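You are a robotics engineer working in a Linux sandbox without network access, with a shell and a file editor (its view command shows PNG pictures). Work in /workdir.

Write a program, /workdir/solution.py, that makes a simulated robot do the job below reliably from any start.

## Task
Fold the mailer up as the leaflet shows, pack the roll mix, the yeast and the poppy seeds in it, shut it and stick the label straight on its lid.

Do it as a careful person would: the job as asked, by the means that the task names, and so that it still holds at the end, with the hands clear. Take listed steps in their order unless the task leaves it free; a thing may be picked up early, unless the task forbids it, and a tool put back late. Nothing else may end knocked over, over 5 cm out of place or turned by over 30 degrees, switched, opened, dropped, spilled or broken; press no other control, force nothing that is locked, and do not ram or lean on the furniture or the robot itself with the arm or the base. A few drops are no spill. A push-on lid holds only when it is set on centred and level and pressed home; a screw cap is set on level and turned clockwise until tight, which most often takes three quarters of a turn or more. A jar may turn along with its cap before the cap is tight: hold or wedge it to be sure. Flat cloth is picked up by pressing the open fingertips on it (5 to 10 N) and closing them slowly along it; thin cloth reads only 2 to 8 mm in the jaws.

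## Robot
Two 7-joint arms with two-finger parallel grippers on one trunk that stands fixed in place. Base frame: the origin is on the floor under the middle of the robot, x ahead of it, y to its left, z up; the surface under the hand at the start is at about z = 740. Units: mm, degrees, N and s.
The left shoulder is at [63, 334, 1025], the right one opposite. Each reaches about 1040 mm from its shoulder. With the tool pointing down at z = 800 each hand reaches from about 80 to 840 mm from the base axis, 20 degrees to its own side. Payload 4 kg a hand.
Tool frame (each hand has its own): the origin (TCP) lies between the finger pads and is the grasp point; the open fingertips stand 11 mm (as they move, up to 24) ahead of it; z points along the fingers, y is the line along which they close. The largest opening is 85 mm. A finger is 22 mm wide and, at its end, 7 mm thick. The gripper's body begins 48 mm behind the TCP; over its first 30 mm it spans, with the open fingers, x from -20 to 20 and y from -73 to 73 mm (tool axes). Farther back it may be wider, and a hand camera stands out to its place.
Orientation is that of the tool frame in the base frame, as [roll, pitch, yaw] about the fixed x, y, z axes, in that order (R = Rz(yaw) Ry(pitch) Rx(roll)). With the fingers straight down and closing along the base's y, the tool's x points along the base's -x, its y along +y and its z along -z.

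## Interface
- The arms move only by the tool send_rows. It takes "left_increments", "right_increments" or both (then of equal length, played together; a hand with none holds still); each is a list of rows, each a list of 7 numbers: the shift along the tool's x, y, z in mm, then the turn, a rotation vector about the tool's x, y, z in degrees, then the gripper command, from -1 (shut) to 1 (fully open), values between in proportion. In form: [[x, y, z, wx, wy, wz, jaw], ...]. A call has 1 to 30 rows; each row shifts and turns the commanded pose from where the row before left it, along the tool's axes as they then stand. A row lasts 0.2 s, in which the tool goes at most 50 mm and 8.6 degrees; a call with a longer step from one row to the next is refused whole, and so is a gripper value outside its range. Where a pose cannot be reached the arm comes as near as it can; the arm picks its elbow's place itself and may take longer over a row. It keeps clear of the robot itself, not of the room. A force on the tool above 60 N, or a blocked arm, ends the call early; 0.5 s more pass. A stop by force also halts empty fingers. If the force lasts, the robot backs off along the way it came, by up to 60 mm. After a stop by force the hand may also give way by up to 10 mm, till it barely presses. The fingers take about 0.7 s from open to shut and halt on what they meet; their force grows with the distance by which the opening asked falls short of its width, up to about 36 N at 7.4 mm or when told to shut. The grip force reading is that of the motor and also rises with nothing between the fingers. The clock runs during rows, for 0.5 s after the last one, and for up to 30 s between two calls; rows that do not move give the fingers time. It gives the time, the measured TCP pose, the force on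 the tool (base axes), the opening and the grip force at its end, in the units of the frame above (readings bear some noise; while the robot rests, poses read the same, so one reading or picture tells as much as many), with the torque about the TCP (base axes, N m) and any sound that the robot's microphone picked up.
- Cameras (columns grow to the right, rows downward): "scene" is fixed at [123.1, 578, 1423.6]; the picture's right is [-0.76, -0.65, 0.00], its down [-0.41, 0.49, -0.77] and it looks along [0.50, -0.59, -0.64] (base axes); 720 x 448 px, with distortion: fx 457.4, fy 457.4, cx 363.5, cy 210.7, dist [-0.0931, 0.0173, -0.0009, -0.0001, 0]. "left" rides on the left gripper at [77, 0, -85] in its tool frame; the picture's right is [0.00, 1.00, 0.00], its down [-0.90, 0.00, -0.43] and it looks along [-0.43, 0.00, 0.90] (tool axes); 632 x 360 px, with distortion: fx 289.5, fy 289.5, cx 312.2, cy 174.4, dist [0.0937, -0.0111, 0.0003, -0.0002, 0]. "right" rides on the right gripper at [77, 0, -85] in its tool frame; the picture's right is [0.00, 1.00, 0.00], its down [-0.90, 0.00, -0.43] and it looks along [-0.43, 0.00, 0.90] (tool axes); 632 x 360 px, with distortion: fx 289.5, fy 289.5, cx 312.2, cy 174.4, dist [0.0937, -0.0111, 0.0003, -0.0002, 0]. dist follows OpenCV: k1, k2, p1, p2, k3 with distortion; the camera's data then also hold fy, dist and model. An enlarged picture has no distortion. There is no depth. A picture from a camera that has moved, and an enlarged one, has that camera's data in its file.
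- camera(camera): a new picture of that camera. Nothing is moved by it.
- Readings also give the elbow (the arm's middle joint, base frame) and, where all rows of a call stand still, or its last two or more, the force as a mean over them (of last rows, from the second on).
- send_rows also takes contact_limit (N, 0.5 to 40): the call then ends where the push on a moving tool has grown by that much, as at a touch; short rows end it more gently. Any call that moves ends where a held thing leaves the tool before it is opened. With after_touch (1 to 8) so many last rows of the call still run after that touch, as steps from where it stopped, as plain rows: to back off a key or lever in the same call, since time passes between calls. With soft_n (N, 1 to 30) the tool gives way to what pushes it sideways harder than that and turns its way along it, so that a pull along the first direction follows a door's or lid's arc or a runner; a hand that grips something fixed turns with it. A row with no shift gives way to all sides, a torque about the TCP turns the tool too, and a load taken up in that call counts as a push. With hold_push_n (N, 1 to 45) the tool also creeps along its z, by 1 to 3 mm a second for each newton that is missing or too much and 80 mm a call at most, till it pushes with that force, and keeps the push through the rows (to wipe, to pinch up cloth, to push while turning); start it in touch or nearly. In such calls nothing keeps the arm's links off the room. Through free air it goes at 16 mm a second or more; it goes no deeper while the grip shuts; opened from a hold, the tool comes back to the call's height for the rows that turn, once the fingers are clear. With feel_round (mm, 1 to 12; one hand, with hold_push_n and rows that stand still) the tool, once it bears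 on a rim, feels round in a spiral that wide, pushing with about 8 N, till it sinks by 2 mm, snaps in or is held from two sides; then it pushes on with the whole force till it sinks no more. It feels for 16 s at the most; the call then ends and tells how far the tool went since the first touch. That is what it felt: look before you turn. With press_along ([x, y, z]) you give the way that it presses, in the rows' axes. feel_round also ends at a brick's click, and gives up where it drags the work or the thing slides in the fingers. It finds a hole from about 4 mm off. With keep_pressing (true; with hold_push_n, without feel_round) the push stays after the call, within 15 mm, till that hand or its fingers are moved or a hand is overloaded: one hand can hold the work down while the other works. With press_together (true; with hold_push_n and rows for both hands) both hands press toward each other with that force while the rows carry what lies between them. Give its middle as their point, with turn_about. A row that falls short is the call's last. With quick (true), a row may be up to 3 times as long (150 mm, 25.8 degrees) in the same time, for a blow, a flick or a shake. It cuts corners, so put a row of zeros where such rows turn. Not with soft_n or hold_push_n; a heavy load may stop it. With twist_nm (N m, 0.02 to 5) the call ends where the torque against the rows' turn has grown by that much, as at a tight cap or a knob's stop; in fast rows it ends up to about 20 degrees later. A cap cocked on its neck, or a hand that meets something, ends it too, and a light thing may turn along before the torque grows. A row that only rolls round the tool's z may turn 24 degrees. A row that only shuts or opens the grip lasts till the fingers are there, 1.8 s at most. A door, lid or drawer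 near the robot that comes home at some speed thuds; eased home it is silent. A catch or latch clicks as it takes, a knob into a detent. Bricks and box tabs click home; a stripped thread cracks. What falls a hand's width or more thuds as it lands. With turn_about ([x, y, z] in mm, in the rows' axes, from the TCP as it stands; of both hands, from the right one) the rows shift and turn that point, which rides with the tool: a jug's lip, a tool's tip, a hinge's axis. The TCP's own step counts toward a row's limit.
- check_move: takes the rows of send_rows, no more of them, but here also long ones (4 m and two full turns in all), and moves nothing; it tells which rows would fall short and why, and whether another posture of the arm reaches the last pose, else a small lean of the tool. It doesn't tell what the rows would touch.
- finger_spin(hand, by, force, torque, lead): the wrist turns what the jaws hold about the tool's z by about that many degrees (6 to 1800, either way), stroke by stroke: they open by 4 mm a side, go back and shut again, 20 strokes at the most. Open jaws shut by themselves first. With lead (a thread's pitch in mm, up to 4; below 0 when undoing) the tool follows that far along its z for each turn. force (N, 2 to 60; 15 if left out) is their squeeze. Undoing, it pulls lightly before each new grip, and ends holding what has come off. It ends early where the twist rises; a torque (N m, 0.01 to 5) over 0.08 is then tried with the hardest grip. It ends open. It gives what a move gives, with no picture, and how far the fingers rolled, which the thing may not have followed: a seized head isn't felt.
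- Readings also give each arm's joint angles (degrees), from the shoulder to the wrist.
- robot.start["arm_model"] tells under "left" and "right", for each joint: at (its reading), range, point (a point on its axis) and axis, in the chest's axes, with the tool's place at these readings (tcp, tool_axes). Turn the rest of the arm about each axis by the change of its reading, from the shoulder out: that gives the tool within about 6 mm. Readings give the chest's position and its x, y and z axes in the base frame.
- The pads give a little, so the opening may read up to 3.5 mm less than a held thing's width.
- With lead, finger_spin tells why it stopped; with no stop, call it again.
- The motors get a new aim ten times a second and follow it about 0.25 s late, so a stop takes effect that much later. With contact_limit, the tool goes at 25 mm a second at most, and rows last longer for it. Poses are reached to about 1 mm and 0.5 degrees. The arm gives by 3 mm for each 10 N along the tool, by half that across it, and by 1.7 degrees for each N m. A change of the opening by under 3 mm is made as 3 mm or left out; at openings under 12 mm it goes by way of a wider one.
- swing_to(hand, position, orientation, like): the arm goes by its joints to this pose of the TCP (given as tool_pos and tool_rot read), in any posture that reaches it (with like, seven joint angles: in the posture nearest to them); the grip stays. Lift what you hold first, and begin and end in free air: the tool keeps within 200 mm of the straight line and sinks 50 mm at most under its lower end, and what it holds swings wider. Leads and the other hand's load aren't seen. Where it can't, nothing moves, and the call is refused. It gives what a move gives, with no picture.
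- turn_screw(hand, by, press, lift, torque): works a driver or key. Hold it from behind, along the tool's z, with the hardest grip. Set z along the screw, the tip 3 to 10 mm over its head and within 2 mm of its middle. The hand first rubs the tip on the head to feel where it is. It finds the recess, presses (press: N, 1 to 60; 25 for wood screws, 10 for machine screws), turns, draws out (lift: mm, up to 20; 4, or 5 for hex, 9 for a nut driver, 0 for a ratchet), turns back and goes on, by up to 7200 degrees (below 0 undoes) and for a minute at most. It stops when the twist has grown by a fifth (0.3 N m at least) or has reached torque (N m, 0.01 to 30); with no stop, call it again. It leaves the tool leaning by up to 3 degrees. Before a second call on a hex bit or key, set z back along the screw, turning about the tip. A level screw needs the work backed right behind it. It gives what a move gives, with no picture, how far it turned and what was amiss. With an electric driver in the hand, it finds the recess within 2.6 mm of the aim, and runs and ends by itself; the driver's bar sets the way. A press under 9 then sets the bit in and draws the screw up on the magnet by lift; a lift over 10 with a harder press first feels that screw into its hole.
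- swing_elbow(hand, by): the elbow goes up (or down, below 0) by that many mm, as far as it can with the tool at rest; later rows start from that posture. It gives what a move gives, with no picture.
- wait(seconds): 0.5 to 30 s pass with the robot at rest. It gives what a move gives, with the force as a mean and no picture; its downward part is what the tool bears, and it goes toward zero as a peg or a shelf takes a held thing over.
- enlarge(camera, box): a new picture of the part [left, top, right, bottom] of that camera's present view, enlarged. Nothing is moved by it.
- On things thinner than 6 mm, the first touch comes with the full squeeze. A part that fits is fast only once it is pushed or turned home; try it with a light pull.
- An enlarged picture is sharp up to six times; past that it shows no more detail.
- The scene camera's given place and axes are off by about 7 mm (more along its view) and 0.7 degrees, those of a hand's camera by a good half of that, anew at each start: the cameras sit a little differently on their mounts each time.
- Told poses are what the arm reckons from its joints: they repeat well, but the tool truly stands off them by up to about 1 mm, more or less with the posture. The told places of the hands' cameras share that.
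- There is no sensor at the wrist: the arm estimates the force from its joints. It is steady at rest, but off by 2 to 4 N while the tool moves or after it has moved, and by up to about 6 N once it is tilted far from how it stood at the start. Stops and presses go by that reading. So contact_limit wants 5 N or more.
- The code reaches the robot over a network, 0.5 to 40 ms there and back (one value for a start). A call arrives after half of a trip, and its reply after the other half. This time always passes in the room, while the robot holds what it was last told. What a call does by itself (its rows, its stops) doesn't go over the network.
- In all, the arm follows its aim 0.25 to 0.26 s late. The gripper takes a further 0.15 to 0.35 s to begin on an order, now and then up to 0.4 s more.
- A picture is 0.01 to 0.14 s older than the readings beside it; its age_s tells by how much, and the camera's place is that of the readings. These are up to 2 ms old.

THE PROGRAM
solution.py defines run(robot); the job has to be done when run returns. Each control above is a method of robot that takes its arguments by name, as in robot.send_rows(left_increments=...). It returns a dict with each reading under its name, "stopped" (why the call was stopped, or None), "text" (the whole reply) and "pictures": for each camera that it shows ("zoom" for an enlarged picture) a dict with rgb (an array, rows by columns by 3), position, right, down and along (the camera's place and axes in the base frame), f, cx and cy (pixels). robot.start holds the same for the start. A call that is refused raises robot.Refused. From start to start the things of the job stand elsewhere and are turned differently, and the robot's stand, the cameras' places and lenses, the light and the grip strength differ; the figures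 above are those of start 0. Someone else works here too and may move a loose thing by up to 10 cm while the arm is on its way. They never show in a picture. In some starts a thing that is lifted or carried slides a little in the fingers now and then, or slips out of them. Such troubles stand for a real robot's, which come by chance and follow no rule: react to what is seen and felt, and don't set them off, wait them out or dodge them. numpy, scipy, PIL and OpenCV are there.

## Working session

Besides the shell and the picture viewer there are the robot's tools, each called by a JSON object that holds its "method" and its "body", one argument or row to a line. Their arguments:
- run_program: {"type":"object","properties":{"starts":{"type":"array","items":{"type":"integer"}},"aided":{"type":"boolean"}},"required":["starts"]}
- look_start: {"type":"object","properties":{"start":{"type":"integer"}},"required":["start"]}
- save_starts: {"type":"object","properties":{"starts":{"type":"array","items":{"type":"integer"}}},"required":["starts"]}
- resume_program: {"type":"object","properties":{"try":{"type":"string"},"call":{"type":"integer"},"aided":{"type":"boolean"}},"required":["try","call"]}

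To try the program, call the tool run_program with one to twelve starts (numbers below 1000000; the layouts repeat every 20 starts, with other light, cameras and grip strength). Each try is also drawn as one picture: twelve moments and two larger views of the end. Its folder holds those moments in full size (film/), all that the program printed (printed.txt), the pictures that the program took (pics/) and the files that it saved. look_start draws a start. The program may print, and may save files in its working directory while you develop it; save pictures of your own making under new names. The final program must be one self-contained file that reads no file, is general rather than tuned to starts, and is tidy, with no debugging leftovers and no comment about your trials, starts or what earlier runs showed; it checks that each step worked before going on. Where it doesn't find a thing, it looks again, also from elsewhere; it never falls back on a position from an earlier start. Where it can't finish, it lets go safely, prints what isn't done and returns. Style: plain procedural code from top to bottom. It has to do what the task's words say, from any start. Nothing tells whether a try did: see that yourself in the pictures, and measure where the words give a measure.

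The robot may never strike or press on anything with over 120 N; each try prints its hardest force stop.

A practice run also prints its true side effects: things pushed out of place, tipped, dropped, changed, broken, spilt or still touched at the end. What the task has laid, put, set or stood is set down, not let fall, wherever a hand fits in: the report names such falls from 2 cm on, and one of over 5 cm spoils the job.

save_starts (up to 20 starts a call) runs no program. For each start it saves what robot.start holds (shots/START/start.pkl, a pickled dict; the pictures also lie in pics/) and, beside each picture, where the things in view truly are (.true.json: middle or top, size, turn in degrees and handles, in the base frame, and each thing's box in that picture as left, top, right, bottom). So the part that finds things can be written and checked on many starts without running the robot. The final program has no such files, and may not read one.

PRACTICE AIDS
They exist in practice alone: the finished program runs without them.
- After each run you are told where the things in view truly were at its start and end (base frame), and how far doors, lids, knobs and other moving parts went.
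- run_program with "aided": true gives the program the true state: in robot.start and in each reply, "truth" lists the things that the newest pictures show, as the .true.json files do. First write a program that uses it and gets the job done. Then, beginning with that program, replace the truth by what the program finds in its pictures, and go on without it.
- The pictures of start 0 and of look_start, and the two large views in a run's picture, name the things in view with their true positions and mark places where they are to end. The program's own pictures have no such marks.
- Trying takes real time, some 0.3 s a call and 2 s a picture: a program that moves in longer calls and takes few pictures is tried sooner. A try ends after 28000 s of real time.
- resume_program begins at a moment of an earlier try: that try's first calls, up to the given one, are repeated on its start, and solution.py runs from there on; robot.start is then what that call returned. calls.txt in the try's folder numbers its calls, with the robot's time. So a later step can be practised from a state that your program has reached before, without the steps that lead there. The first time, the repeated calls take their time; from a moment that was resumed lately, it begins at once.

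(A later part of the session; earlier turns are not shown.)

```bash
cd /workdir && cat dev/pack.py dev/main.py
```

```text
# ---------------------------------------------------------------- packing

# Each pack's size, the width that the jaws close on, and where it is laid in the mailer.
PACKS = {'roll mix': ((100, 52, 32), 52, (-25, 2)), 'yeast': ((60, 40, 20), 60, (23, 26)), 'poppy seeds': ((60, 40, 20), 60, (23, -24))}
# The part of the floor that each may take up and still leave room for the next ones, the wings and the tuck flap.
BERTHS = {'roll mix': ((-85, -54), (13, 64)), 'yeast': ((-85, -1), (85, 64)), 'poppy seeds': ((-85, -54), (85, 64))}
PITCH = 15


def pack_shape(name):
    return box_shape(*PACKS[name][0])


def find_pack(name, pictures, allowed=True):
    return find(pictures, name, pack_shape(name), range(-90, 90, 6), allowed)


def seek_pack(name):
    """Look for a pack where it last lay, then all over the table."""
    places = [state['packs'][name]] + [to_world([u, v, 0]) for u, v in ((-260, 0), (-260, 200), (-440, 200), (-440, 0), (0, 0))]
    for place in places:
        if place is not None:
            place = find_pack(name, [look_down(-1, place)], state['bare'] & (GRID[0] > state['edge']) & around(place, 170))
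        if place is not None:
            state['packs'][name] = place
            return place
    raise Failed(f'the {name} is not found')


def pack_corners(name):
    """A pack's plan in the mailer's frame."""
    return (placed(pack_shape(name)[0], state['packs'][name]) - state['origin']) @ state['frame'][:, :2]


def in_tray(name):
    return np.all(abs(to_mailer(vec(*state['packs'][name][:2], 0))[:2]) < [90, 58])


def in_berth(name):
    low, high = BERTHS[name]
    return np.all((pack_corners(name) > low) & (pack_corners(name) < high))


def pack_grip(name, middle, heading, lift=0):
    """The hand's pose on a pack that lies on the table, with its camera toward a heading."""
    size, width, _ = PACKS[name]
    axes = turn(Z, heading) @ stance(X, PITCH, 0)
    return vec(*middle[:2], state['table'] + size[2] - 12 + lift) - axes @ spot(axes, width), axes


def packing_heading():
    return mailer_pose()[2] - 90


def grip_heading(name, place, route):
    """Of the headings at which the jaws fit a pack, the one that best suits the arm and keeps the camera clear."""
    size, width, _ = PACKS[name]
    home, shape = packing_heading(), present_shape()
    room = clearance(state['bare'] > footprint(shape[shape[..., 2].max(1) > 100], mailer_pose()))

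    def worth(heading):
        camera = on_grid(vec(*place[:2], 0) + turn(Z, heading) @ vec(110, 0, 0))
        margin = best_swivel(-1, [pack_grip(name, place, heading)] + route(place, heading))[1]
        return min(margin, 12) + min(sample(room, camera[None, None])[0, 0], 45) / 4 - abs(heading - home) / 40

    return max(home + wrap(place[2] + 90 * (width == size[0]) - home, 180) + vec(-180, 0, 180), key=worth)


def free_place(name, taken):
    """The nearest place for a pack outside an area that has room round it."""
    place = state['packs'][name]
    room = clearance(state['bare'] > (taken | packs_footprint(15, name) | (GRID[0] < max(state['edge'], 250))))
    worth = 10 * np.minimum(room, np.hypot(*PACKS[name][0][:2]) / 2 + 14) - np.hypot(GRID[0] - place[0], GRID[1] - place[1])
    best = (worth - 3 * np.maximum(np.hypot(GRID[0] - 60, GRID[1] - 330) - 580, 0)).argmax()
    return vec(GRID[0].flat[best], GRID[1].flat[best], place[2])


def draw_clear(name):
    """Draw a pack that the fingers cannot get round away from its neighbours, under a fingertip."""
    place, target = state['packs'][name], free_place(name, footprint(present_shape(), mailer_pose(), 35))
    axes = upright(state['aim'][-1][1])
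    top = vec(*place[:2], state['table'] + PACKS[name][0][2]) - axes @ spot(axes), axes
    state['jaw'][-1] = 0
    move(-1, above(top, 120))
    move(-1, above(top, 3), contact_limit=8)
    press_down(8, -1)
    shift(-1, (target - place) * 1.1, step=8)
    state['packs'][name] = target


def between_fingers(name, heading):
    """Whether a pack still lies where the fingers came down. In shade only its top shows its colour."""
    picture, along, place, size = photograph(-1), turn(Z, heading)[:, 0], state['packs'][name], PACKS[name][0]
    offsets = [max(range(-48, 49, 3), key=lambda off: agreement([picture], name, placed(shape, place + along * off)))
               for shape in (box_shape(*size), box_shape(*size, foot=size[2]))]
    note('between', offsets)  # DEV
    found_there_twice = np.hypot(*(place - state['reached'])[:2]) < 5
    state['reached'] = place
    return found_there_twice or min(map(abs, offsets)) <= 6


def reach_pack(name, route):
    """Bring the open fingers down round a pack; returns the hand's heading, or None if the pack is not between them."""
    place = state['packs'][name]
    heading = grip_heading(name, place, route)
    turn_hand(-1, PACKS[name][1] + (8 if in_tray(name) else 18), pack_grip(name, place, heading), *route(place, heading))
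    move(-1, in_reach(-1, pack_grip(name, place, heading, 260)), in_reach(-1, pack_grip(name, place, heading, 75)))
    closer = find_pack(name, [photograph(-1)], around(place, 20))
    if closer is None or abs(wrap(closer[2] - place[2], 180)) > 15:
        return None
    heading += wrap(closer[2] - place[2], 180)
    place = state['packs'][name] = closer
    if not move(-1, pack_grip(name, place, heading, 45), pack_grip(name, place, heading), contact_limit=8):
        if np.hypot(*(seek_pack(name) - place)[:2]) < 10 and not in_tray(name):
            draw_clear(name)
        return None
    return heading if between_fingers(name, heading) else None


def carry(name, *poses, **options):
    """Move with a pack in the fingers, noting the way; if it slips out, note where, and return False."""
    for pose in poses:
        if not (move(-1, pose, carrying=True, **options) and opening(-1) > PACKS[name][1] - 1.8):
            where('lost', name, 'left', 'scene')  # DEV
            state['packs'][name], state['trail'] = vec(*measured(-1)[0][:2], 0), []
            return False
        state['trail'].append(pose)
    return True


def put_back():
    """Take a pack that is still in the fingers back the way it came and set it down where it lay."""
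    trail, state['trail'] = state['trail'], []
    if len(trail) > 1 and move(-1, *trail[:0:-1], step=30, carrying=True):
        move(-1, above(trail[0], -1), step=5, contact_limit=6, carrying=True)


def pick_up(name, route):
    """Pick a pack up and carry it along a route, short of its last pose, where it is to be set down; returns whether it has arrived."""
    heading = reach_pack(name, route)
    if heading is None:
        return False
    place = state['packs'][name]
    set_jaw(-1, PACKS[name][1] - 3)
    note('grip', name, round(heading), opening(-1), state['reply']['left_grip_force'])  # DEV
    state['trail'] = [state['aim'][-1]]
    return carry(name, pack_grip(name, place, heading, 10), step=5) and carry(name, *route(place, heading)[:-1], step=30)


def set_down(name, lift):
    """Lower a pack that is so high over the floor until it stands, and let go of it; returns False if it meets something first."""
    start = state['aim'][-1]
    move(-1, above(start, -lift - 1), step=5, contact_limit=6, carrying=True)
    log('laid')  # DEV
    if opening(-1) > PACKS[name][1] - 1.8 and start[0][2] - measured(-1)[0][2] < lift - 14:
        return not carry(name, start, step=15)
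    state['packs'][name] = vec(*(start[0] + start[1] @ spot(start[1], PACKS[name][1]))[:2], 0)
    state['trail'] = []
    set_jaw(-1, PACKS[name][1] + 6)
    return True


def set_aside(name, taken):
    """Move a pack to the nearest free place outside an area."""
    def route(place, heading):
        target = free_place(name, taken)
        return [pack_grip(name, middle, heading, lift) for middle, lift in ((place, 40), (target, 40), (target, 0))]

    for _ in range(5):
        seek_pack(name)
        if name not in packs_within(taken):
            return
        if pick_up(name, route):
            check(set_down(name, 40), f'the {name} cannot be set down')
    raise Failed(f'the {name} cannot be moved out of the way')


def watch_tray():
    """The right hand's camera keeps the tray in view while the left hand packs it."""
    state['jaw'][1] = 62
    hover(1, (to_world([215, -20, 265]), upright(state['aim'][1][1])))
    if not look(1):
        view(1)
        move(1, (to_world([215, -20, 265]), state['aim'][1][1]))


def put_in(name):
    u, v = PACKS[name][2]

    def route(place, heading):
        """The hand turns well away from the lid's wing, or above the walls if the pack lies in or by the tray."""
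        home, lies = packing_heading(), to_mailer(vec(*place[:2], 0))
        berth = pack_grip(name, to_world([u, v, 0]), home, 3)
        if lies[0] > -190 and lies[1] < 70:
            return [pack_grip(name, place, heading, 74), pack_grip(name, to_world([min(lies[0], u), v, 0]), home, 74), berth]
        aside, beside = to_world([min(lies[0], -290), lies[1], 0]), to_world([-290, 30, 0])
        return [pack_grip(name, place, heading, 40)] + [
            pack_grip(name, aside + (beside - aside) * k, heading + (home - heading) * k, 40) for k in np.linspace(0, 1, 6)] + [berth]

    for _ in range(8):
        seek_pack(name)
        if in_berth(name):
            return
        if not pick_up(name, route):
            continue
        for _ in range(3):
            watch_tray()
            over = [to_world([min(max(tip(-1)[0], -190), u), v, 0]), to_world([u, v, 0])]
            if not carry(name, *[pack_grip(name, point, packing_heading(), 74) for point in over], step=30) or set_down(name, 71):
                break
        else:
            raise Failed(f'the {name} does not go down into the tray')
    raise Failed(f'the {name} cannot be put into the tray')


def push_roll_mix():
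    """Slide the roll mix to the left, with the tray held: far enough for the small packs, but not under the lid's wing."""
    axes = stance(-Y, -8, -PITCH)
    for _ in range(3):
        if pack_corners('roll mix')[:, 0].max() < -10:
            return
        set_to_work(-1, 'rim', 0, at([22, 2, 16], axes))
        move(-1, at([22, 2, 160], axes), at([22, 2, 60], axes))
        check(move(-1, at([22, 2, 16], axes), contact_limit=8), 'there is no room for a finger beside the roll mix')
        move(-1, at([-6.5, 2, 16], axes), at([6, 2, 16], axes), step=10)
        release()
        state['packs']['roll mix'] = vec(*to_world([-48, 2, 0])[:2], 0)
        watch_tray()
        seek_pack('roll mix')
    raise Failed('the roll mix does not slide aside')


def pack(name):
    release()
    park(-1)
    if state['aim'][1][1][:, 0] @ state['frame'][:, 0] < 0.9:
        turn_hand(1, 62, hold_pose(1, 'rim'))
    watch_tray()
    put_in(name)
    if name == 'roll mix':
        push_roll_mix()
    where('packed', name, 'left')  # DEV


# ---------------------------------------------------------------- the job

STEPS = (('find the things', survey),
         ('bring the blank into place', place_blank),
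         ('break the creases of the front and back walls', break_creases),
         ('fold up the back wall', fold_back_wall),
         ('fold up the front wall', fold_front_wall),
         ('fold in the left ears', fold_ears, -1),
         ('fold in the right ears', fold_ears, 1),
         ('fold up and lock the right side', fold_side, 1),
         ('make room on the left', make_room_on_left),
         ('fold up and lock the left side', fold_side, -1),
         ('pack the roll mix', pack, 'roll mix'),
         ('pack the yeast', pack, 'yeast'),
         ('pack the poppy seeds', pack, 'poppy seeds'),
         ('fold the left wing', fold_wing, -1),
         ('fold the tuck flap', fold_tuck),
         ('fold the right wing', fold_wing, 1),
         ('shut the lid', shut_lid),
         ('bring the box into place for the label', make_room_for_label),
         ('lay the label on the lid', lay_label),
         ('press the label on straight', press_label))


def back_out(s):
    """Draw a hand that leans far over back along its fingers, so that it lifts nothing as it rises."""
    position, axes = state['aim'][s]
    if axes[2, 2] > -0.65 and position[2] < state['table'] + 230:
        try:
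            shift(s, -110 * axes[:, 2] + Z * 110 * max(axes[2, 2], 0), step=20)
        except OutOfReach:
            state['aim'][s] = measured(s)


def let_go():
    """Set down what a hand carries, open the fingers and take the hands up and out of the way."""
    state.update(hold=None, aim={s: measured(s) for s in HANDS})
    for s in HANDS:
        try:
            if s < 0:
                put_back()
            set_jaw(s, np.clip(opening(s) + 14, 24, 85))
            back_out(s)
            park(s)
        except Exception as trouble:
            print(f'The {HANDS[s]} hand could not be taken clear: {trouble}.')


def run(robot):
    begin(robot)
    for index, (what, step, *arguments) in enumerate(STEPS):
        if skip_step(index, step, arguments): continue  # DEV
        for _ in range(4):
            try:
                step(*arguments)
                break
            except Exception as trouble:
                print(f'Could not {what}: {trouble}.')
                failed_note()  # DEV
                let_go()
        else:
            print('Not done: ' + '; '.join(what for what, *_ in STEPS[index:]) + '.')
            return
    print('The mailer is folded, packed, shut and labelled.')
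```

```bash
cd /workdir && cat dev/place.py dev/fold.py
```

```text
# ---------------------------------------------------------------- making room

def zone(*rectangles):
    return np.array([slab(rectangle(*sides), 0, 1) for sides in rectangles])


# The room that the hands need round the mailer: free of fixtures, free of packs, and free for lifting the left side.
HAND_ROOM = zone((0, 272, -65, 65), (0, 250, -170, 170), (-100, 195, 0, 285))
FOLD_ROOM = zone((-235, 235, -75, 75), (-190, 190, -145, 145), (-150, 150, 0, 295))
SIDE_ROOM = zone((-262, 0, -80, 80), (-190, 190, -145, 145), (-150, 150, 0, 200))
# The cameras' first places: ahead, out to the hand's side, their heading and their lean.
SURVEY = ((520, 470, 90, -8), (600, 130, 0, -5), (520, -30, -90, 0))


def survey():
    """Look the table over from several sides, each time from other places."""
    pictures, aside = [], vec(-40, 0, 20) * state['surveys']
    state['surveys'] += 1
    for s, places in ((1, SURVEY[:1]), (-1, SURVEY[::-1]), (1, SURVEY[1:])):
        for ahead, out, heading, lean in places:
            axes = turn(Z, -s * heading) @ stance(X, lean, 0)
            swing(s, (vec(ahead, -s * out, state['table'] + 450) + aside - axes @ CAMERA, axes))
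            pictures.append(photograph(s))
    calibrate(pictures)
    bare = (top_view(pictures, 'wood')[0] > 0.45) | footprint(present_shape(), mailer_pose(), 12)
    for name in PACKS:
        state['packs'][name] = find_pack(name, pictures, clearance(~bare) < 50)
    bare = clearance(clearance(~(bare | packs_footprint(25))) < 9) > 9
    off_table = (bare[:, abs(GRID[1][0]) < 500].mean(1) < 0.55) & (GRID[0][:, 0] < state['origin'][0])
    state['edge'] = GRID[0][off_table, 0].max(initial=GRID[0].min()) + CELL / 2
    state['bare'] = bare | (GRID[0] < state['edge'] + 10)
    state['feeder'] = find_label(pictures)
    note('edge', state['edge'])  # DEV
    park(1)
    for name in PACKS:
        if state['packs'][name] is None:
            seek_pack(name)


def packs_footprint(margin, *but):
    return np.any([footprint(pack_shape(name), place, margin) for name, place in state['packs'].items()
                   if place is not None and name not in but] + [np.zeros(GRID[0].shape, bool)], 0)


def packs_within(area):
    return [name for name, place in state['packs'].items() if (footprint(pack_shape(name), place) & area).any()]


def left_side_place(place):
    """The left arm cannot press the left wall home close to its shoulder; the mailer may have to go to the right for that."""
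    return vec(place[0], min(place[1], 52 + 0.8 * (place[0] - 410)), place[2])


def folding_room(place):
    return footprint(FOLD_ROOM, place) | footprint(SIDE_ROOM, left_side_place(place))


def next_stroke(place, goal, pivot):
    """Where one stroke takes the blank. A large turn is made in parts, about a pivot that has room round it."""
    twist = wrap(goal[2] - place[2])
    if abs(twist) <= 45:
        return vec(*goal[:2], place[2] + twist)
    middle = place[:2] + 60 * turn(Z, place[2])[:2, 1]
    yaw = place[2] + 45 * np.sign(twist) * (np.linalg.norm(middle - pivot) < 25)
    return vec(*(pivot - 60 * turn(Z, yaw)[:2, 1]), yaw)


def slide_blank(target):
    """Slide and turn the flat blank under the fingertips of both hands."""
    start = mailer_pose()
    points = np.array([(u * k, v, 0) for u, v in ((150, 0), (115, 85), (115, -85), (95, 185), (0, 215), (0, -85)) for k in (1, -1)], float)
    ends = np.array([placed(points, place) for place in (start, target)])
    off_table = ends[..., 0].min(0) < max(state['edge'] + 30, 280)
    downs = {s: at(points[np.argmin(s * ends[..., 1].sum(0) + 1e4 * off_table)] + Z * 7,
                   turn(Z, -(start[2] + target[2]) / 2) @ stance(-Y * s)) for s in HANDS}
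    for s in HANDS:
        if state['aim'][s][1][:, 0] @ downs[s][1][:, 0] < 0.5 or state['jaw'][s]:
            turn_hand(s, 0, downs[s])
    move_both({s: [above(downs[s], 150)] for s in HANDS})
    if not look(1, -1) or np.linalg.norm(mailer_pose() - start) > 12:
        return
    move_both({s: [downs[s]] for s in HANDS})
    press_down(11, 1, -1)
    held = {s: (to_mailer(state['aim'][s][0]), state['frame'].T @ state['aim'][s][1]) for s in HANDS}
    ways = {s: [] for s in HANDS}
    for k in np.linspace(0.14, 1.12, 8):
        set_mailer(*(start + (target - start) * [min(1.12, 1.5 * k), min(1.12, 1.5 * k), k]))
        for s in HANDS:
            ways[s].append((to_world(held[s][0]), state['frame'] @ held[s][1]))
    move_both(ways, step=12, angle=3)
    set_mailer(*target)
    rise(220, 1, -1)


def place_blank():
    """Bring the blank square in front of the robot, where the hands have room to fold it."""
    places = [vec(max(state['edge'] + 145, 410), y, -90) for y in range(-50, 201, 5)]
    goal = min(places, key=lambda place: 20 * (footprint(HAND_ROOM, place) > state['bare']).sum()
               + 60 * len(packs_within(folding_room(place))) + abs(place[1] - 20))
    room = np.minimum(clearance(state['bare']), 255) - 0.1 * np.hypot(GRID[0] - goal[0] - 60, GRID[1] - goal[1])
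    best = np.where(GRID[0] > max(state['edge'] + 170, 420), room, -np.inf).argmax()
    pivot = vec(GRID[0].flat[best], GRID[1].flat[best])
    note('goal', goal, 'pivot', pivot)  # DEV
    for _ in range(12):
        place, swept = mailer_pose(), folding_room(goal)
        if np.linalg.norm(place[:2] - goal[:2]) < 9 and abs(wrap(place[2] - goal[2])) < 3:
            return
        for _ in range(6):
            before, place = place, next_stroke(place, goal, pivot)
            for k in np.linspace(0.2, 1, 5):
                swept |= footprint(present_shape(), before + (place - before) * k, 6)
        for name in packs_within(swept):
            park(1)
            set_aside(name, swept)
        slide_blank(next_stroke(mailer_pose(), goal, pivot))
        if not look(1, -1):
            park(1)
            view(-1)
    raise Failed('the blank cannot be brought into place')


# ---------------------------------------------------------------- folding

# The ways of holding the mailer down: the place on the hand's side, the hand's lean outward, its opening and its force.
HOLDS = {'blank': ((35, 15, 0), 25, 0, 36), 'back wall': ((35, 100, 0), 25, 0, 33), 'strip': ((190, 0, 0), 8, 85, 35),
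         'floor': ((45, 0, 0), 15, 0, 35), 'rim': ((103.3, -16, 56.2), 20, 62, 30)}


def hold_pose(s, name):
    (u, v, z), lean, width, _ = HOLDS[name]
    return at([u * s, v, z + 6 + 11 * sin(lean)], stance(X * s, lean * s, 0), width)


def hold(s, name, newtons=None):
    """Hold the card down with the fingertips of one hand; more gently once an arm has been overloaded."""
    state['jaw'][s] = HOLDS[name][2]
    move(s, above(hold_pose(s, name), 130))
    check(move(s, hold_pose(s, name), contact_limit=12), 'something is in the way of the hand that is to hold the mailer')
    press_down(newtons or max(HOLDS[name][3] - 4 * state['overloads'], 27), s)
    state['hold'] = (s, name)


def release():
    state['hold'] = None
    rise(190, 1, -1)


def take_hold(s, name, newtons=None):
    release()
    park(-s)
    prepare(s, HOLDS[name][2], hold_pose(s, name))
    hold(s, name, newtons)


def set_to_work(s, held_by, width, *poses):
    """Have the other hand hold the mailer, and bring this one over it, turned for the poses to come."""
    if state['hold'] != (-s, held_by):
        take_hold(-s, held_by)
    prepare(s, width, *poses)
    check(np.hypot(*(measured(-s)[0] - hold_pose(-s, held_by)[0])[:2]) < 18, 'the mailer has moved under the hand')


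def lift_flap(s, hinge, inward, camera, length, preloads):
    """Raise a flat flap by the friction of a pad on its edge, while the other hand holds the blank, and pinch it upright."""
    hinge, inward = np.asarray(hinge, float), np.asarray(inward, float)

    def pad(out, height, width=85):
        return at(hinge - inward * out + Z * height, stance(camera, *(-2.5 * inward[:2])), width, pad=inward)

    for preload in preloads:
        state['jaw'][s] = 85
        move(s, pad(length + 10, 90), pad(length + 10, 15))
        move(s, pad(length + 8, -1.5), step=8)
        move(s, pad(length - 4, -1.5), step=4)
        short = (state['aim'][s][0] - measured(s)[0]) @ state['frame'] @ inward - 4
        move_in_frame(-s, -inward * preload * 0.6, step=4)
        move(s, pad(length + short - preload, -1.5), step=4)
        note('preload', preload, f'short {short:.1f}', push(s))  # DEV
        move(s, *[pad(short + (length - preload) * cos(a), (length - preload * 0.6) * sin(a) - 1 + min(a / 5, 3))
                  for a in range(6, 67, 6)], step=8)
        log('flap')  # DEV
        move(s, pad(length + 14, 56), step=15)
        move_in_frame(-s, inward * preload * 0.6, step=4)
        state['jaw'][s] = 60
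        move(s, pad(length + 12, 56, 60))
        move(s, pad(length + 12, 10, 60), *[pad(length * cos(a), length * sin(a) - 11, 60) for a in (21, 28, 36, 44, 50)],
             pad(24, 33, 60), step=10)
        log('second')  # DEV
        state['jaw'][s] = 36
        move(s, pad(10, 31, 36), step=6)
        state['jaw'][s] = 0
        stay(0.4)
        move(s, at(hinge + Z * 30, stance(camera)), step=4)
        stay(0.8)
        log(f'pinched {opening(s)}')  # DEV
        if opening(s) > 1.4:
            return
        rise(100, s)
        view(s)
    raise Failed('a flap does not come up')


def break_creases():
    """Lift the front wall; then, with the back wall held flat, tip the base up by it."""
    def tipped(angle):
        lean = angle / 3
        return at([-28, 59 - 118 * cos(angle) + 30 * sin(lean), 118 * sin(angle) + 30 * cos(lean)], stance(-X, 0, lean))

    set_to_work(-1, 'blank', 85, tipped(0))
    if angle_of('front') < 15 and abs(wrap(mailer_pose()[2] + 90)) > 4.5:
        release()
        place_blank()
        set_to_work(-1, 'blank', 85, tipped(0))
    expect(12, {'front': angle_of('front')})
    lift_flap(-1, [-28, -59, 0], Y, -X, 57, (14, 15, 16))
    expect(12, {'front': 50, 'back': 25})
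    rise(100, 1)
    hold(1, 'back wall')
    move(-1, *[tipped(a) for a in range(6, 61, 6)], step=14)
    stay(8)
    move(-1, *[tipped(a) for a in range(54, 29, -6)], step=14)
    rise(150, 1)
    move(-1, *[tipped(a) for a in range(24, -1, -6)], step=14)
    hold(1, 'strip')
    set_jaw(-1, 30)
    rise(150, -1)
    view(-1)
    check(angle_of('back') > 12, 'the back wall still lies flat')


def press_over(s, pressing):
    """Press a wall far over and keep it there, making up for the arm's give, until its crease has set."""
    beyond = 0
    for angle in [140, 144, 148, 151, 154] + [155] * 6:
        position, axes = pressing(angle)
        onward = unit(pressing(angle + 1)[0] - position)
        move(s, (position + onward * beyond, axes), step=5)
        stay(0.4)
        beyond = np.clip(beyond + 0.8 * (position - measured(s)[0]) @ onward, 0, 16)
    log(f'over {beyond:.1f}')  # DEV


def check_wall(wall):
    expect(10, {wall: 90})
    expect(10, {f'{side} {wall} ear': -25 for side in HANDS.values()})
    view(-1)
    check(angle_of(wall) > 72, f'the {wall} wall springs back too far')


def fold_back_wall():
    def behind(angle, r=48, lean=10, u=-30):
        axes, normal = stance(Y, -lean, 0), vec(0, -sin(angle), cos(angle))
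        x, y, z = axes.T @ normal
        gap = 1.5 + 11 * abs(x) + 7 * abs(y) + max(0, -z * 28)
        return at(vec(u, 59 + r * cos(angle), 1.5 + r * sin(angle)) - normal * gap, axes)

    def over():
        return [behind(a, 188, 45, -62) for a in range(20, 131, 10)] + [behind(134, 140, 35, -62), behind(136, 90, 20, -45), behind(137)]

    set_to_work(-1, 'strip', 0, behind(20, 188, 45, -110), *over()[::2])
    expect(15, {'back': 70})
    move(-1, in_reach(-1, above(behind(20, 188, 45, -130), 130)), behind(20, 188, 45, -110), *over(), step=25)
    press_over(-1, behind)
    move(-1, *over()[:4:-1], behind(70, 188, 45, -170), step=25)
    park(-1)
    check_wall('back')


def fold_front_wall():
    axes = stance(-X)

    def face(angle, r=44):
        return at([-28, -59 - r * cos(angle) - 1.5 * sin(angle), 1.5 + r * sin(angle) - 1.5 * cos(angle)], axes, lead=Y)

    set_to_work(-1, 'strip', 0, face(75), face(135))
    expect(15, {'front': 70})
    over = [at([-28, -105, 22], axes, lead=Y)] + [face(a) for a in range(75, 136, 15)]
    move(-1, at([-28, -130, 120], axes), at([-28, -130, 22], axes))
    move(-1, *over, step=12)
    press_over(-1, face)
    move(-1, *over[:0:-1], at([-28, -100, 44], axes), step=12)
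    rise(150, -1)
    check_wall('front')


def fold_ears(s):
    """Wipe the two ears of one side round their creases, well past square, since they spring back."""
    def wiper(end, angle, clear=0):
        dodge = np.interp(angle, [40, 100], [0, 1]) * (end > 0)
        lean = np.interp(angle, [0, 50], [0, -14] if end > 0 else [12, 0])
        axes = stance(vec(s * cos(60 * dodge), -sin(60 * dodge), 0), (30 - 10 * dodge) * s, lean)
        along, outward = vec(s * cos(angle), -end * sin(angle), 0), vec(s * sin(angle), end * cos(angle), 0)
        x, y, _ = axes.T @ outward
        radius, height = np.interp(angle, [0, 60], [46, 42]), np.interp(angle, [60, 100], [30, 22])
        return at(vec(95 * s, 60 * end, height) + along * radius + outward * (1.5 + 11 * abs(x) + 8 * abs(y) + clear), axes)

    set_to_work(s, 'strip' if s < 0 else 'floor', 0, wiper(1, -45), wiper(1, 125), wiper(-1, 125))
    leaning = stance(X * s, 30 * s, 0)
    ears = {1: HANDS[s] + ' back ear', -1: HANDS[s] + ' front ear'}
    for end, ear in ears.items():
        expect(20, {ear: 70})
        coming = stance(X * s, 30 * s, 12 * (end < 0))
        move(s, at([165 * s, 5 + 120 * end, 160], coming), at([125 * s, 5 + 120 * end, 30], coming))
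        move(s, *[wiper(end, a) for a in range(-35, 126, 10)], step=10)
        log('ear', HANDS[s])  # DEV
        stay(6)
        move(s, *[wiper(end, a) for a in range(120, 49, -10)], step=14)
        move(s, wiper(end, 40, 10), at([170 * s, 50 * end, 50], leaning), at([180 * s, 50 * end, 160], leaning))
    view(s)
    check(min(angle_of(ear) for ear in ears.values()) > 30, 'an ear still sticks out')
    expect(0, {ear: 70 for ear in ears.values()})


def side_at(s, spread, outer, top, inner):
    expect(spread, {HANDS[s] + ' outer wall': outer, HANDS[s] + ' wall top': top, HANDS[s] + ' inner wall': inner})


def raise_side_wall(s):
    """Lift the side's outer strip, pinch it and draw the whole side upright by it."""
    expect(12, {HANDS[s] + ' inner wall': 0})
    lift_flap(s, [160 * s, 0, 0], -X * s, -Y, 58.3, (10, 13, 15))
    side_at(s, 10, 5, 5, 35)
    expect(6, {'front': 84, 'back': 84})
    slack = 0
    for a in range(12, 93, 10):
        outward = vec(s * cos(a), 0, sin(a))
        move(s, at(vec(98 * s, 0, 30) + outward * [62, 0, 59] + outward * slack, stance(-Y)), step=12)
        slack = np.clip(slack + 0.7 * (measured(s)[0] - state['aim'][s][0]) @ state['frame'] @ outward, -15, 5)
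        note('draw', a, f'{slack:.1f}', push(s), push(-s))  # DEV
    stay(5)
    check(opening(s) > 1.4, 'a side has slipped from the fingers')
    side_at(s, 12, 52, 10, 25)
    state['raised'].add(s)
    state['clicks'] = 0
    set_jaw(s, 30)
    rise(160, s)
    log('raised', HANDS[s])  # DEV


def nudge_walls(s):
    """Push the front wall and the lid upright, so that the ears stand low enough for the side to roll over them."""
    axes = stance(-Y)
    state['jaw'][s] = 0
    move(s, at([65 * s, -105, 160], axes), at([65 * s, -105, 45], axes))
    move(s, at([65 * s, -55, 45], axes, lead=Y), step=10)
    move(s, at([65 * s, -95, 45], axes), at([65 * s, -95, 120], axes), at([60 * s, -10, 255], axes),
         at([55 * s, 140, 255], stance(-Y, 0, -12)), at([55 * s, 140, 200], axes))
    move(s, at([55 * s, 44, 200], axes, lead=-Y), step=15)
    move(s, at([55 * s, 100, 200], axes), at([55 * s, 100, 255], axes), at([150 * s, 0, 255], axes))
    log('nudged', HANDS[s])  # DEV


def roll_side_wall(s):
    """Roll the inner wall over with one finger while the other one comes down outside the outer wall."""
    axes = stance(-Y)
    state['jaw'][s] = 48
    move(s, at([175 * s, 0, 150], axes, 48, pad=X * s), at([175 * s, 0, 92], axes, 48, pad=X * s))
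    move(s, *[at([u * s, 0, z], axes, 48, pad=X * s) for u, z in ((125, 96), (95, 96), (75, 88), (64, 76), (58, 64), (56, 54))], step=10)
    log('roll', HANDS[s])  # DEV
    for gap, height in ((42, 45), (34, 37), (24, 30), (14, 27)):
        state['jaw'][s] = gap
        move(s, at([102 * s, 0, height], axes, gap, pad=-X * s), step=3)
    log(f'gap {opening(s)}', HANDS[s])  # DEV


def click_side_wall(s):
    """Lean the hand along the wall, which the jaws guide, until its palm presses the wall's top and the tabs snap into their slots."""
    axes = stance(-Y, 0, -40)
    move(s, at([95 * s, 30, 22], axes), step=8, angle=6)
    free = force(s)
    for gap in (9, 8, 9.5, 6.5):
        set_jaw(s, gap)
        for height in (15, 10, 6, 2, -2, -6):
            move(s, at([95 * s, 30, height], axes), step=2.5)
            if (force(s) - free)[2] > (26 if state['clicks'] >= 2 else 36):
                break
        log(f'down {gap} {height} {opening(s)}', HANDS[s])  # DEV
        if state['clicks'] >= 2:
            break
        state['jaw'][s] = 14
        move(s, at([95 * s, 30, 17], axes), step=5)
    state['jaw'][s] = 24
    move(s, at([95 * s, 30, 20], axes), step=5)
    move(s, at([95 * s, 0, 110], stance(-Y, 0, -20)))


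def make_room_on_left():
    """Clear the left side's way of packs and draw the mailer to where the left arm can press that side home."""
    release()
    park(1)
    for name in PACKS:
        seek_pack(name)
    room = footprint(SIDE_ROOM, left_side_place(mailer_pose()))
    for name in packs_within(room):
        set_aside(name, room | footprint(present_shape(), mailer_pose(), 20))
    if mailer_pose()[1] > left_side_place(mailer_pose())[1] + 5:
        take_hold(1, 'floor', 12)
        way = left_side_place(mailer_pose()) - mailer_pose()
        shift(1, way * 1.12, step=10)
        set_mailer(*(mailer_pose() + way))
        release()


def fold_side(s):
    side = HANDS[s]
    set_to_work(s, 'floor', 85, at([220 * s, 0, 0], stance(-Y)), at([98 * s, 0, 89], stance(-Y)), at([95 * s, 30, 12], stance(-Y, 0, -40)))
    if s not in state['raised']:
        raise_side_wall(s)
    if state['clicks'] < 2:
        if s > 0:
            nudge_walls(s)
        side_at(s, 15, 70, 60, 80)
        expect(4, {'front': 89, 'back': 89})
        roll_side_wall(s)
        click_side_wall(s)
    if state['clicks'] < 2:
        view(s)
        check(angle_of(side + ' outer wall') > 82, 'the tabs of a side wall do not snap into their slots')
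    side_at(s, 0, 90, 90, 90)
    expect(0, {side + ' front ear': 90, side + ' back ear': 90})
    log('up', HANDS[s])  # DEV
```

```bash
cd /workdir && cat dev/shut.py dev/label.py; cat dev/devtools.py
```

```text
# ---------------------------------------------------------------- shutting

def fold_wing(s):
    """Wipe a wing of the upright lid round its crease and squeeze it against the lid."""
    axes, wing = stance(X * s, 55 * s, 0), HANDS[s] + ' wing'

    def pad(u, v, z=112, width=42):
        return at([u * s, v, z], axes, width, pad=Y, lead=-X * s)

    set_to_work(s, 'rim', 42, pad(126, 78), pad(56, 33))
    expect(20, {wing: 95})
    move(s, pad(190, 78, 180), pad(160, 78))
    move(s, *[pad(87 + 40 * cos(a) + 1.5 * sin(a), 66 - 40 * sin(a) + 1.5 * cos(a)) for a in range(-15, 91, 15)], step=10)
    move(s, pad(75, 28), pad(64, 32.5), pad(56, 33), step=8)
    state['jaw'][s] = 13
    move(s, pad(56, 47.5, width=13), step=5)
    stay(8)
    log(f'squeezed {opening(s)}', HANDS[s])  # DEV
    set_jaw(s, 42)
    move(s, pad(64, 32.5), pad(75, 28), pad(100, 26), pad(150, 26, 170), step=14)
    move(s, pad(170, 0, 220))
    view(s)
    check(angle_of(wing) > 55, f'the {wing} springs back too far')
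    expect(0, {wing: 96})


def fold_tuck():
    """Pinch the tuck flap and bend it forward, but not so far that it loses its spring."""
    def pinch(angle, u=52):
        lid = -min(angle / 8, 10)
        tuck = angle + lid
        return at([u, 59 - 114.7 * sin(lid) - 28 * sin(tuck), 59.7 + 114.7 * cos(lid) + 28 * cos(tuck)],
                  turn(X, tuck) @ stance(X, 76, 0))

    set_to_work(1, 'rim', 36, pinch(0, 130), pinch(0), pinch(60), pinch(122))
    first = np.clip(angle_of('tuck'), 0, 55)
    move(1, above(pinch(first, 160), 40))
    raise_elbow(1, 560)
    move(1, pinch(first, 130))
    move(1, pinch(first), step=20)
    set_jaw(1, 0)
    log(f'tuck pinched {opening(1)}')  # DEV
    check(opening(1) > 1.4, 'the tuck flap is not between the fingers')
    expect(12, {'tuck': 30})
    for angles in np.split(np.linspace(first, 122, 17)[1:], 2):
        raise_elbow(1, 400)
        move(1, *[pinch(a) for a in angles], step=10)
    stay(6)
    log('tuck over', 'left')  # DEV
    check(opening(1) > 1.4, 'the tuck flap has slipped from the fingers')
    move(1, *[pinch(a) for a in range(118, 67, -10)], step=10)
    set_jaw(1, 24)
    move(1, pinch(68, 150), step=20)
    expect(8, {'tuck': 68})
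    expect(3, {'lid': 0})
    view(1)


def shut_lid():
    """One finger brings the lid down and keeps it there while the other one pushes the tuck flap in behind the front wall."""
    axes = stance(X, 0, -18)

    def on_lid(angle, out):
        return at([0, 59 - out * sin(angle) + 1.5 * cos(angle), 59.7 + out * cos(angle) + 1.5 * sin(angle)], axes, 76, pad=-Y)

    def front(v, z, width=76):
        return at([0, v, z], axes, width, pad=Y)

    set_to_work(1, 'rim', 76, on_lid(-14, 110), front(-74, 42))
    expect(15, {'lid': 70, 'tuck': 80})
    move(1, at([150, 60, 260], axes), above(on_lid(-14, 110), 90))
    move(1, on_lid(-14, 110), *[on_lid(a, np.interp(a, [0, 30, 72], [110, 100, 88])) for a in range(0, 81, 8)], step=14)
    stay(6)
    log('lid down', 'right')  # DEV
    for v, width in ((-98, 76), (-78, 76), (-68, 76), (-58, 76), (-48, 70)):
        state['jaw'][1] = width
        move(1, front(v, 64.5, width), step=5)
        note('in', v, push(1), measured(1)[0] - state['aim'][1][0])  # DEV
        if (measured(1)[0] - state['aim'][1][0])[2] > 9:
            expect(15, {'lid': 40, 'tuck': 68})
            state['jaw'][1] = 76
            move(1, front(-98, 64.5), front(-85, 140), step=10)
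            raise Failed('the tuck flap jams')
    log(f'in{v}', 'right')  # DEV
    for width in (64, 58, 50):
        state['jaw'][1] = width
        move(1, front(-48, 64.5, width), step=2)
    log(f'w{width}', 'right')  # DEV
    move(1, front(-72, 64.5, 50), front(-74, 52, 50), step=5)
    move(1, front(-74, 42, 50), step=3)
    log('home', 'right')  # DEV
    stay(8)
    release()
    expect(10, {'lid': 90, 'tuck': 90})
    park(-1)
    view(1)
    log('alone', 'right', snap=True)  # DEV
    check(angle_of('lid') > 76, 'the lid does not stay shut')
    expect(0, {'lid': 90, 'tuck': 90, 'left wing': 90, 'right wing': 90})


# ---------------------------------------------------------------- the label

LABEL_SIDE = 95
FEEDER_TOP = 75
# Where the fingertips pinch the label, in its own frame, and where it goes, in the mailer's.
LABEL_CORNER = vec(30, -41, 0)
LABEL_PLACE = vec(22, 2, 61.5)
# How it droops from a pinch at that corner: its middle's shift, its tilt about u and v, and its turn.
DROOP = vec(6, -3, -17, -21, -13, 0.3)


def find_label(pictures, height=FEEDER_TOP, allowed=True):
    """The place of the label where it lies level at a height; its front is the side toward the robot."""
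    return find(pictures, 'label', box_shape(LABEL_SIDE, LABEL_SIDE, height, height - 0.5), range(-135, -45, 5), allowed)


def seek_label():
    for place in [state['feeder']] + [vec(x, y) for x, y in ((500, -250), (680, -250), (680, -430), (500, -430))]:
        if place is not None:
            place = find_label([look_down(1, place)])
        if place is not None:
            state['feeder'] = place
            return place
    raise Failed('the label is not found')


def label_on_lid():
    """The middle of the label on the lid, in the mailer's frame, and its turn; or None."""
    place = find_label([look_down(-1, state['origin'])], LABEL_PLACE[2] - 1, footprint(present_shape(), mailer_pose()))
    return None if place is None else vec(*to_mailer(vec(*place[:2], 0))[:2], wrap(place[2] - mailer_pose()[2], 90))


def label_grip(heading, pitch=6):
    """Tool axes in the label's frame for a level pinch that comes from its front right."""
    z = vec(0, cos(pitch), -sin(pitch))
    return turn(Z, heading) @ np.column_stack([X, np.cross(z, X), z])


def on_feeder(place, heading, back=0, up=0):
    axes = turn(Z, place[2]) @ label_grip(heading)
    return placed(LABEL_CORNER + Z * (FEEDER_TOP - 1 + up), place) - axes @ (spot(axes) + Z * back), axes


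def push_box(s, toward, distance):
    """Push the shut box across the table with the tips of the open fingers."""
    axes, half = stance(-toward, *(-8 * toward[:2])), abs(toward @ vec(99.5, 60.5, 0))

    def pose(gone, height):
        return at(toward * (gone - half) + Z * height, axes, 85, lead=toward)

    park(-s)
    prepare(s, 85, pose(-25, 25), pose(distance, 25))
    move(s, pose(-25, 130), pose(-25, 75))
    check(move(s, pose(-25, 25), contact_limit=10), 'there is no room for the fingers beside the box')
    move(s, pose(distance, 25), step=15)
    move(s, pose(distance - 15, 25), pose(distance - 15, 130))
    set_mailer(*to_world(toward * distance)[:2], mailer_pose()[2])
    view(s)


def make_room_for_label():
    """The level hand needs the box well ahead of the robot and clear of the feeder."""
    goal = vec(560, max(seek_label()[1] + 400, 70))
    for s, toward, axis in ((1, -X, 1), (-1, Y, 0)):
        if state['origin'][axis] < goal[axis] - 10:
            push_box(s, toward, goal[axis] - state['origin'][axis])
    check(np.all(state['origin'][:2] > goal - 25), 'the box is not where the label can be laid on it')


def take_label():
    """Pinch the label's free corner and peel it off the feeder; returns the hand's heading in the label's frame."""
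    place = seek_label()

    def way(heading):
        return [on_feeder(place, heading, 50, 150), on_feeder(place, heading, 50), on_feeder(place, heading),
                at(LABEL_PLACE + LABEL_CORNER, label_grip(heading, 16)), at(LABEL_PLACE + LABEL_CORNER + Z * 100, label_grip(heading))]

    def worth(heading):
        wrist = min((position - 309.5 * axes[:, 2])[0] for position, axes in way(heading))
        return min(best_swivel(1, way(heading))[1], (wrist - 140) / 4, 12) - abs(heading - 65) / 10

    heading = max(range(35, 100, 5), key=worth)
    note('heading', heading, worth(heading))  # DEV
    state['jaw'][1] = 26
    swing(1, *way(heading))
    move(1, on_feeder(place, heading, 50, -4))
    move(1, on_feeder(place, heading), step=10)
    set_jaw(1, 0)
    move(1, on_feeder(place, heading, 0, 90), step=5)
    where('lifted', 'label', 'right', 'scene')  # DEV
    return heading


def hanging_label(corner):
    """How far the label in the right hand hangs from where it should, along u and v and in its turn."""
    picture, pinch = photograph(-1), tip(1)

    def sheet(values):
        droop = cv2.Rodrigues(np.radians([*(DROOP[3:5] + values[4:]), 0]))[0] @ turn(Z, DROOP[5])
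        points = (box_shape(LABEL_SIDE, LABEL_SIDE, 0.2) @ droop.T + DROOP[:3] - corner) @ turn(Z, values[2]).T
        return (points + pinch + values[[0, 1, 3]]) @ state['frame'].T + state['origin']

    guess = max((vec(u, v, twist, 0, 0, 0) for u in (-10, 0, 10) for v in (-10, 0, 10) for twist in range(-30, 31, 6)),
                key=lambda values: agreement([picture], 'label', sheet(values)))
    values, _, matched = fit([picture], 'label', lambda values: [project(picture, sheet(values))], guess, [8, 8, 6, 1, 2, 2], (16, 8, 5, 3))
    note(f'hanging {values} m={matched:.2f}')  # DEV
    check(matched > 0.4, 'the label is not seen in the fingers')
    return values[:3]


def lay_label():
    """Lower the label by its corner till it lies on the lid, tack its middle down and draw the fingers out."""
    def held(u, v, z, pitch=6):
        return at(LABEL_PLACE + corner + [u, v, z], label_grip(heading, pitch))

    watch, tacking = at([-60, 0, 130], stance(X, -55, 0)), stance(X, -20, 0)
    park(1)
    prepare(-1, 0, watch, at(LABEL_PLACE, tacking))
    if label_on_lid() is not None:
        return
    park(-1)
    corner, heading = LABEL_CORNER, take_label()
    move(-1, above(watch, 100), watch)
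    move(1, held(-7, 7, 100), step=15, angle=4)
    for _ in range(3):
        move(1, held(-7, 7, 70), step=6, angle=2)
        stay(1)
        u, v, twist = hanging_label(corner)
        where('hang', 'label', 'left')  # DEV
        if np.hypot(u, v) < 3 and abs(twist) < 1.5:
            break
        corner, heading = corner - turn(Z, -twist) @ vec(u, v, 0), heading - twist
    move(1, *[held(*step) for step in ((-7, 7, 45), (-5, 4, 35, 9), (-3, 2, 25, 12), (-2, 0, 15, 15), (-2, -1, 10, 16))], step=3)
    where('laid', 'label', 'left')  # DEV
    move(-1, at(LABEL_PLACE + Z * 28, tacking), at(LABEL_PLACE + Z * 8, tacking))
    press_down(12, -1)
    set_jaw(1, 16)
    back = -label_grip(heading, 0)[:2, 2]
    move(1, held(*back * 6, 16, 16), held(*back * 40, 16, 16), step=3)
    rise(100, -1)
    park(-1)
    shift(1, Z * 20)
    shift(1, vec(50, 0, 90))
    swing(1, park_pose(1, stance(-Y)))
    check(label_on_lid() is not None, 'the label is not on the lid')


def press_label():
    """Press the label on all over."""
    axes = stance(X)
    state['jaw'][-1] = 0
    label = label_on_lid()
    check(label is not None, 'the label is not on the lid')
    for u in (0, -32, 32):
        for v in (0, -32, 32):
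            point = vec(*label[:2], LABEL_PLACE[2]) + turn(Z, label[2]) @ vec(u, v, 0)
            move(-1, at(point + Z * 12, axes))
            move(-1, at(point - Z * 12, axes), step=3, contact_limit=8)
            stay(0.6)
            rise(75, -1)
    view(-1)
    label = label_on_lid()
    note('label', label)  # DEV
    where('end', 'label', 'left')  # DEV
    log('end', 'left', 'scene', snap=True)  # DEV
    check(label is not None and abs(label[2]) < 5, 'the label is not straight on the lid')
    hover(-1, (to_world([-380, 0, 290]), state['aim'][-1][1]))


# ---------------------------------------------------------------- DEV
import time as _time, pickle as _pickle, base64 as _b64, copy as _copy, traceback as _tb
np.set_printoptions(suppress=True, linewidth=250, precision=1)
_D = {'n': 0, 'T': {}, 'poses': [], 'step': '', 'last': []}
OVERRIDE = False
def push(s): return -state['frame'].T @ force(s)
def note(*a):
    with open('log.txt', 'a') as f: print(round(state['reply']['time']), *a, file=f)
def trace(r, tracks, extra=None):
    rem = [l[:170] for l in r['text'].split('\n') if not l.startswith(('time', 'left_', 'right_', 'chest', 'left joints', 'right joints', 'stops so far'))]
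    if extra: rem.append(extra)
    with open('trace.txt', 'a') as f:
        i = lambda v: ','.join(f'{x + 0.01:.0f}' for x in v)
        print(f"{r['time']:.1f}", _D['step'][:8], len(next(iter(tracks.values()))) if tracks else 'sw', *[f"{n[0].upper()} p {i(r[n + '_tool_pos'])} f {i(r[n + '_wrist_force'])} e {i(r[n + '_elbow'])} q {i(r[n + '_joint angles'])} |" for n in ('right', 'left')], 'STOP' * bool(r['stopped']), file=f)
    if rem: note('  !', [x.replace('the held thing left the tool; the commanded pose is now the measured one', 'LEFT')[:130] for x in rem])
    if tracks and 'origin' in state: _D['poses'].append((_D['step'], mailer_pose(), dict(state['jaw']), tracks))
def truth(*cams):
    T = {}
    for c in cams or ('scene',):
        T.update({t['name']: t for t in state['robot'].camera(camera=c).get('truth', [])})
    return T
def short(n): return ''.join(w[0] for w in n.split()).upper().replace('M', '', 1)
def _angles(T):
    last = state.setdefault('true angles', {}); out = []
    for n, t in sorted(T.items()):
        if 'now' in t and abs(t['now'] - last.get(n, 0)) > 0.9: out.append(f"{short(n)}={t['now']:.0f}"); last[n] = t['now']
    return ' '.join(out)
def snapshot(): return _copy.deepcopy({k: v for k, v in state.items() if k not in ('robot', 'reply', 'room', 'bare')})
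def keep(s, r):
    _D['n'] += 1; _D['T'] = {t['name']: t for t in r.get('truth', [])}; _D['last'].append(_D['n'])
    p = dict(r['pictures'][HANDS[s]]); p['rgb'] = cv2.imencode('.png', p['rgb'])[1]
    _pickle.dump(dict(hand=s, pic=p, truth=_D['T'], reply={k: v for k, v in state['reply'].items() if k != 'pictures' and k != 'truth'}, state=snapshot(), step=_D['step']), open(f"p{_D['n']:03d}_{_D['step']}.pkl", 'wb'))
TRUE = {'front': 'front wall', 'back': 'back wall', 'tuck': 'tuck flap', 'left wing': 'left lid wing', 'right wing': 'right lid wing'}
def compare(before, found):
    values, doubt, matched, loose = state['fit']; T = _D['T']
    if 'mailer' not in T:
        note(f"look p{_D['n']} {found} m={matched:.2f} {values[:3]}", ' '.join(f"{short('m ' + n)}={v:.0f}~{d:.0f}" for n, v, d in zip(loose, values[3:], doubt[3:]))); return found
    m = T['mailer']; true = vec(*m['centre'][:2], m['yaw']); e = values[:3] - true; e[2] = wrap(e[2]); out = []
    for n, v, d in zip(loose, values[3:], doubt[3:]):
        t = T.get('mailer ' + TRUE.get(n, n), {}).get('now')
        if t is None or abs(t) > 2 or abs(v) > 3: out.append(f"{short('m ' + n)}={v:.0f}~{d:.0f}/{'?' if t is None else round(t)}")
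        if t is not None and abs(t - v) > 8: out[-1] += '!'
    bad = not found or np.hypot(*e[:2]) > 4 or abs(e[2]) > 2
    note(f"look p{_D['n']} {'BAD ' if bad else ''}m={matched:.2f} at {true} err {e}", *out)
    if bad and OVERRIDE: set_mailer(*true); return True
    return found
def found_note(thing, place, score, matched, doubt):
    t = _D['T'].get(thing); e = ''
    if t: e = f"err {place[:2] - t['centre'][:2]} {wrap(place[2] - t['yaw'], 180):.0f} z{t['centre'][2] - 740:.0f} tilt {t['tilt']}"
    note(f"find p{_D['n']} {thing} {place} s={score:.2f} m={matched:.2f} d={doubt[:2].max():.1f}", e)
def log(tag, *cams, snap=False):
    T = truth(*cams) if 'truth' in state['reply'] or state.get('aided') else {}
    i = lambda v: ','.join(f'{x + 0.01:.0f}' for x in v); m = T.get('mailer')
    note(tag, 'R', i(tip(1, state['jaw'][1])), 'f', i(push(1)), 'L', i(tip(-1, state['jaw'][-1])), 'f', i(push(-1)), '|', _angles(T), '|',
         *((i(to_mailer(np.array(m['centre']))), round(wrap(m['yaw'] - mailer_pose()[2])), m['tilt']) if m else ()))
    if snap: shot(tag)
    return T
def where(tag, name, *cams):
    t = truth(*cams).get(name) if state.get('aided') else None
    if t: note(tag, name, 'true', t['centre'], t['yaw'], 'in mailer', to_mailer(np.array(t['centre'])), round(wrap(t['yaw'] - mailer_pose()[2], 180)), 'tilt', t['tilt'])
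def shot(tag, size=230, point=(0, 20, 60)):
    from PIL import Image
    p = state['scene']; d = to_world(point) - p['position']; z = d @ p['along']
    x, y, w = p['cx'] + p['f'] * (d @ p['right']) / z, p['cy'] + p['f'] * (d @ p['down']) / z, p['f'] * size / z
    x, y = np.clip(x, w, 720 - w), np.clip(y, w * .625, 448 - w * .625)
    r = state['robot'].enlarge(camera='scene', box=[int(x - w), int(y - w * .625), int(x + w), int(y + w * .625)])
    state['n'] = state.get('n', 0) + 1
    Image.fromarray(r['pictures']['zoom']['rgb']).save(f"s{state['n']:02d}_{tag.split()[0]}.png")
class Counted:
    def __init__(s, robot, n): s.r, s.n, s.start, s.Refused = robot, n, robot.start, robot.Refused
    def __getattr__(s, k):
        def f(**kw):
            s.n += 1
            return getattr(s.r, k)(**kw)
        return f
def skip_step(index, step, arguments):
    name = f"{index:02d}{step.__name__}"
    if RESUME:
        import zlib
        first, n, saved = _pickle.loads(zlib.decompress(_b64.b64decode(RESUME)))
        if index < first: return True
        if index == first: state.update(saved); state['robot'] = Counted(state['robot'], n); _D['n'] = 500
    elif index == 0:
        start = state['robot'].start; state['robot'] = Counted(state['robot'], 0); state['aided'] = 'truth' in start
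        state['scene'] = {k: v for k, v in start['pictures']['scene'].items() if k != 'rgb'}
    _pickle.dump(_D['poses'], open('poses.pkl', 'wb'))
    if STOP and index > int(STOP): return True
    _pickle.dump((index, state['robot'].n, {k: v for k, v in state.items() if k not in ('robot', 'reply')}), open(f'ck_{index:02d}.pkl', 'wb'))
    _D['step'] = name; note('==', name, *arguments)
def failed_note():
    note('FAILED', [l.strip() for l in _tb.format_exc().splitlines() if l.startswith('  File') or 'Failed' in l or 'Refused' in l][-5:])
    if 'origin' in state: log('failed', 'scene', 'left', 'right', snap=True)
```

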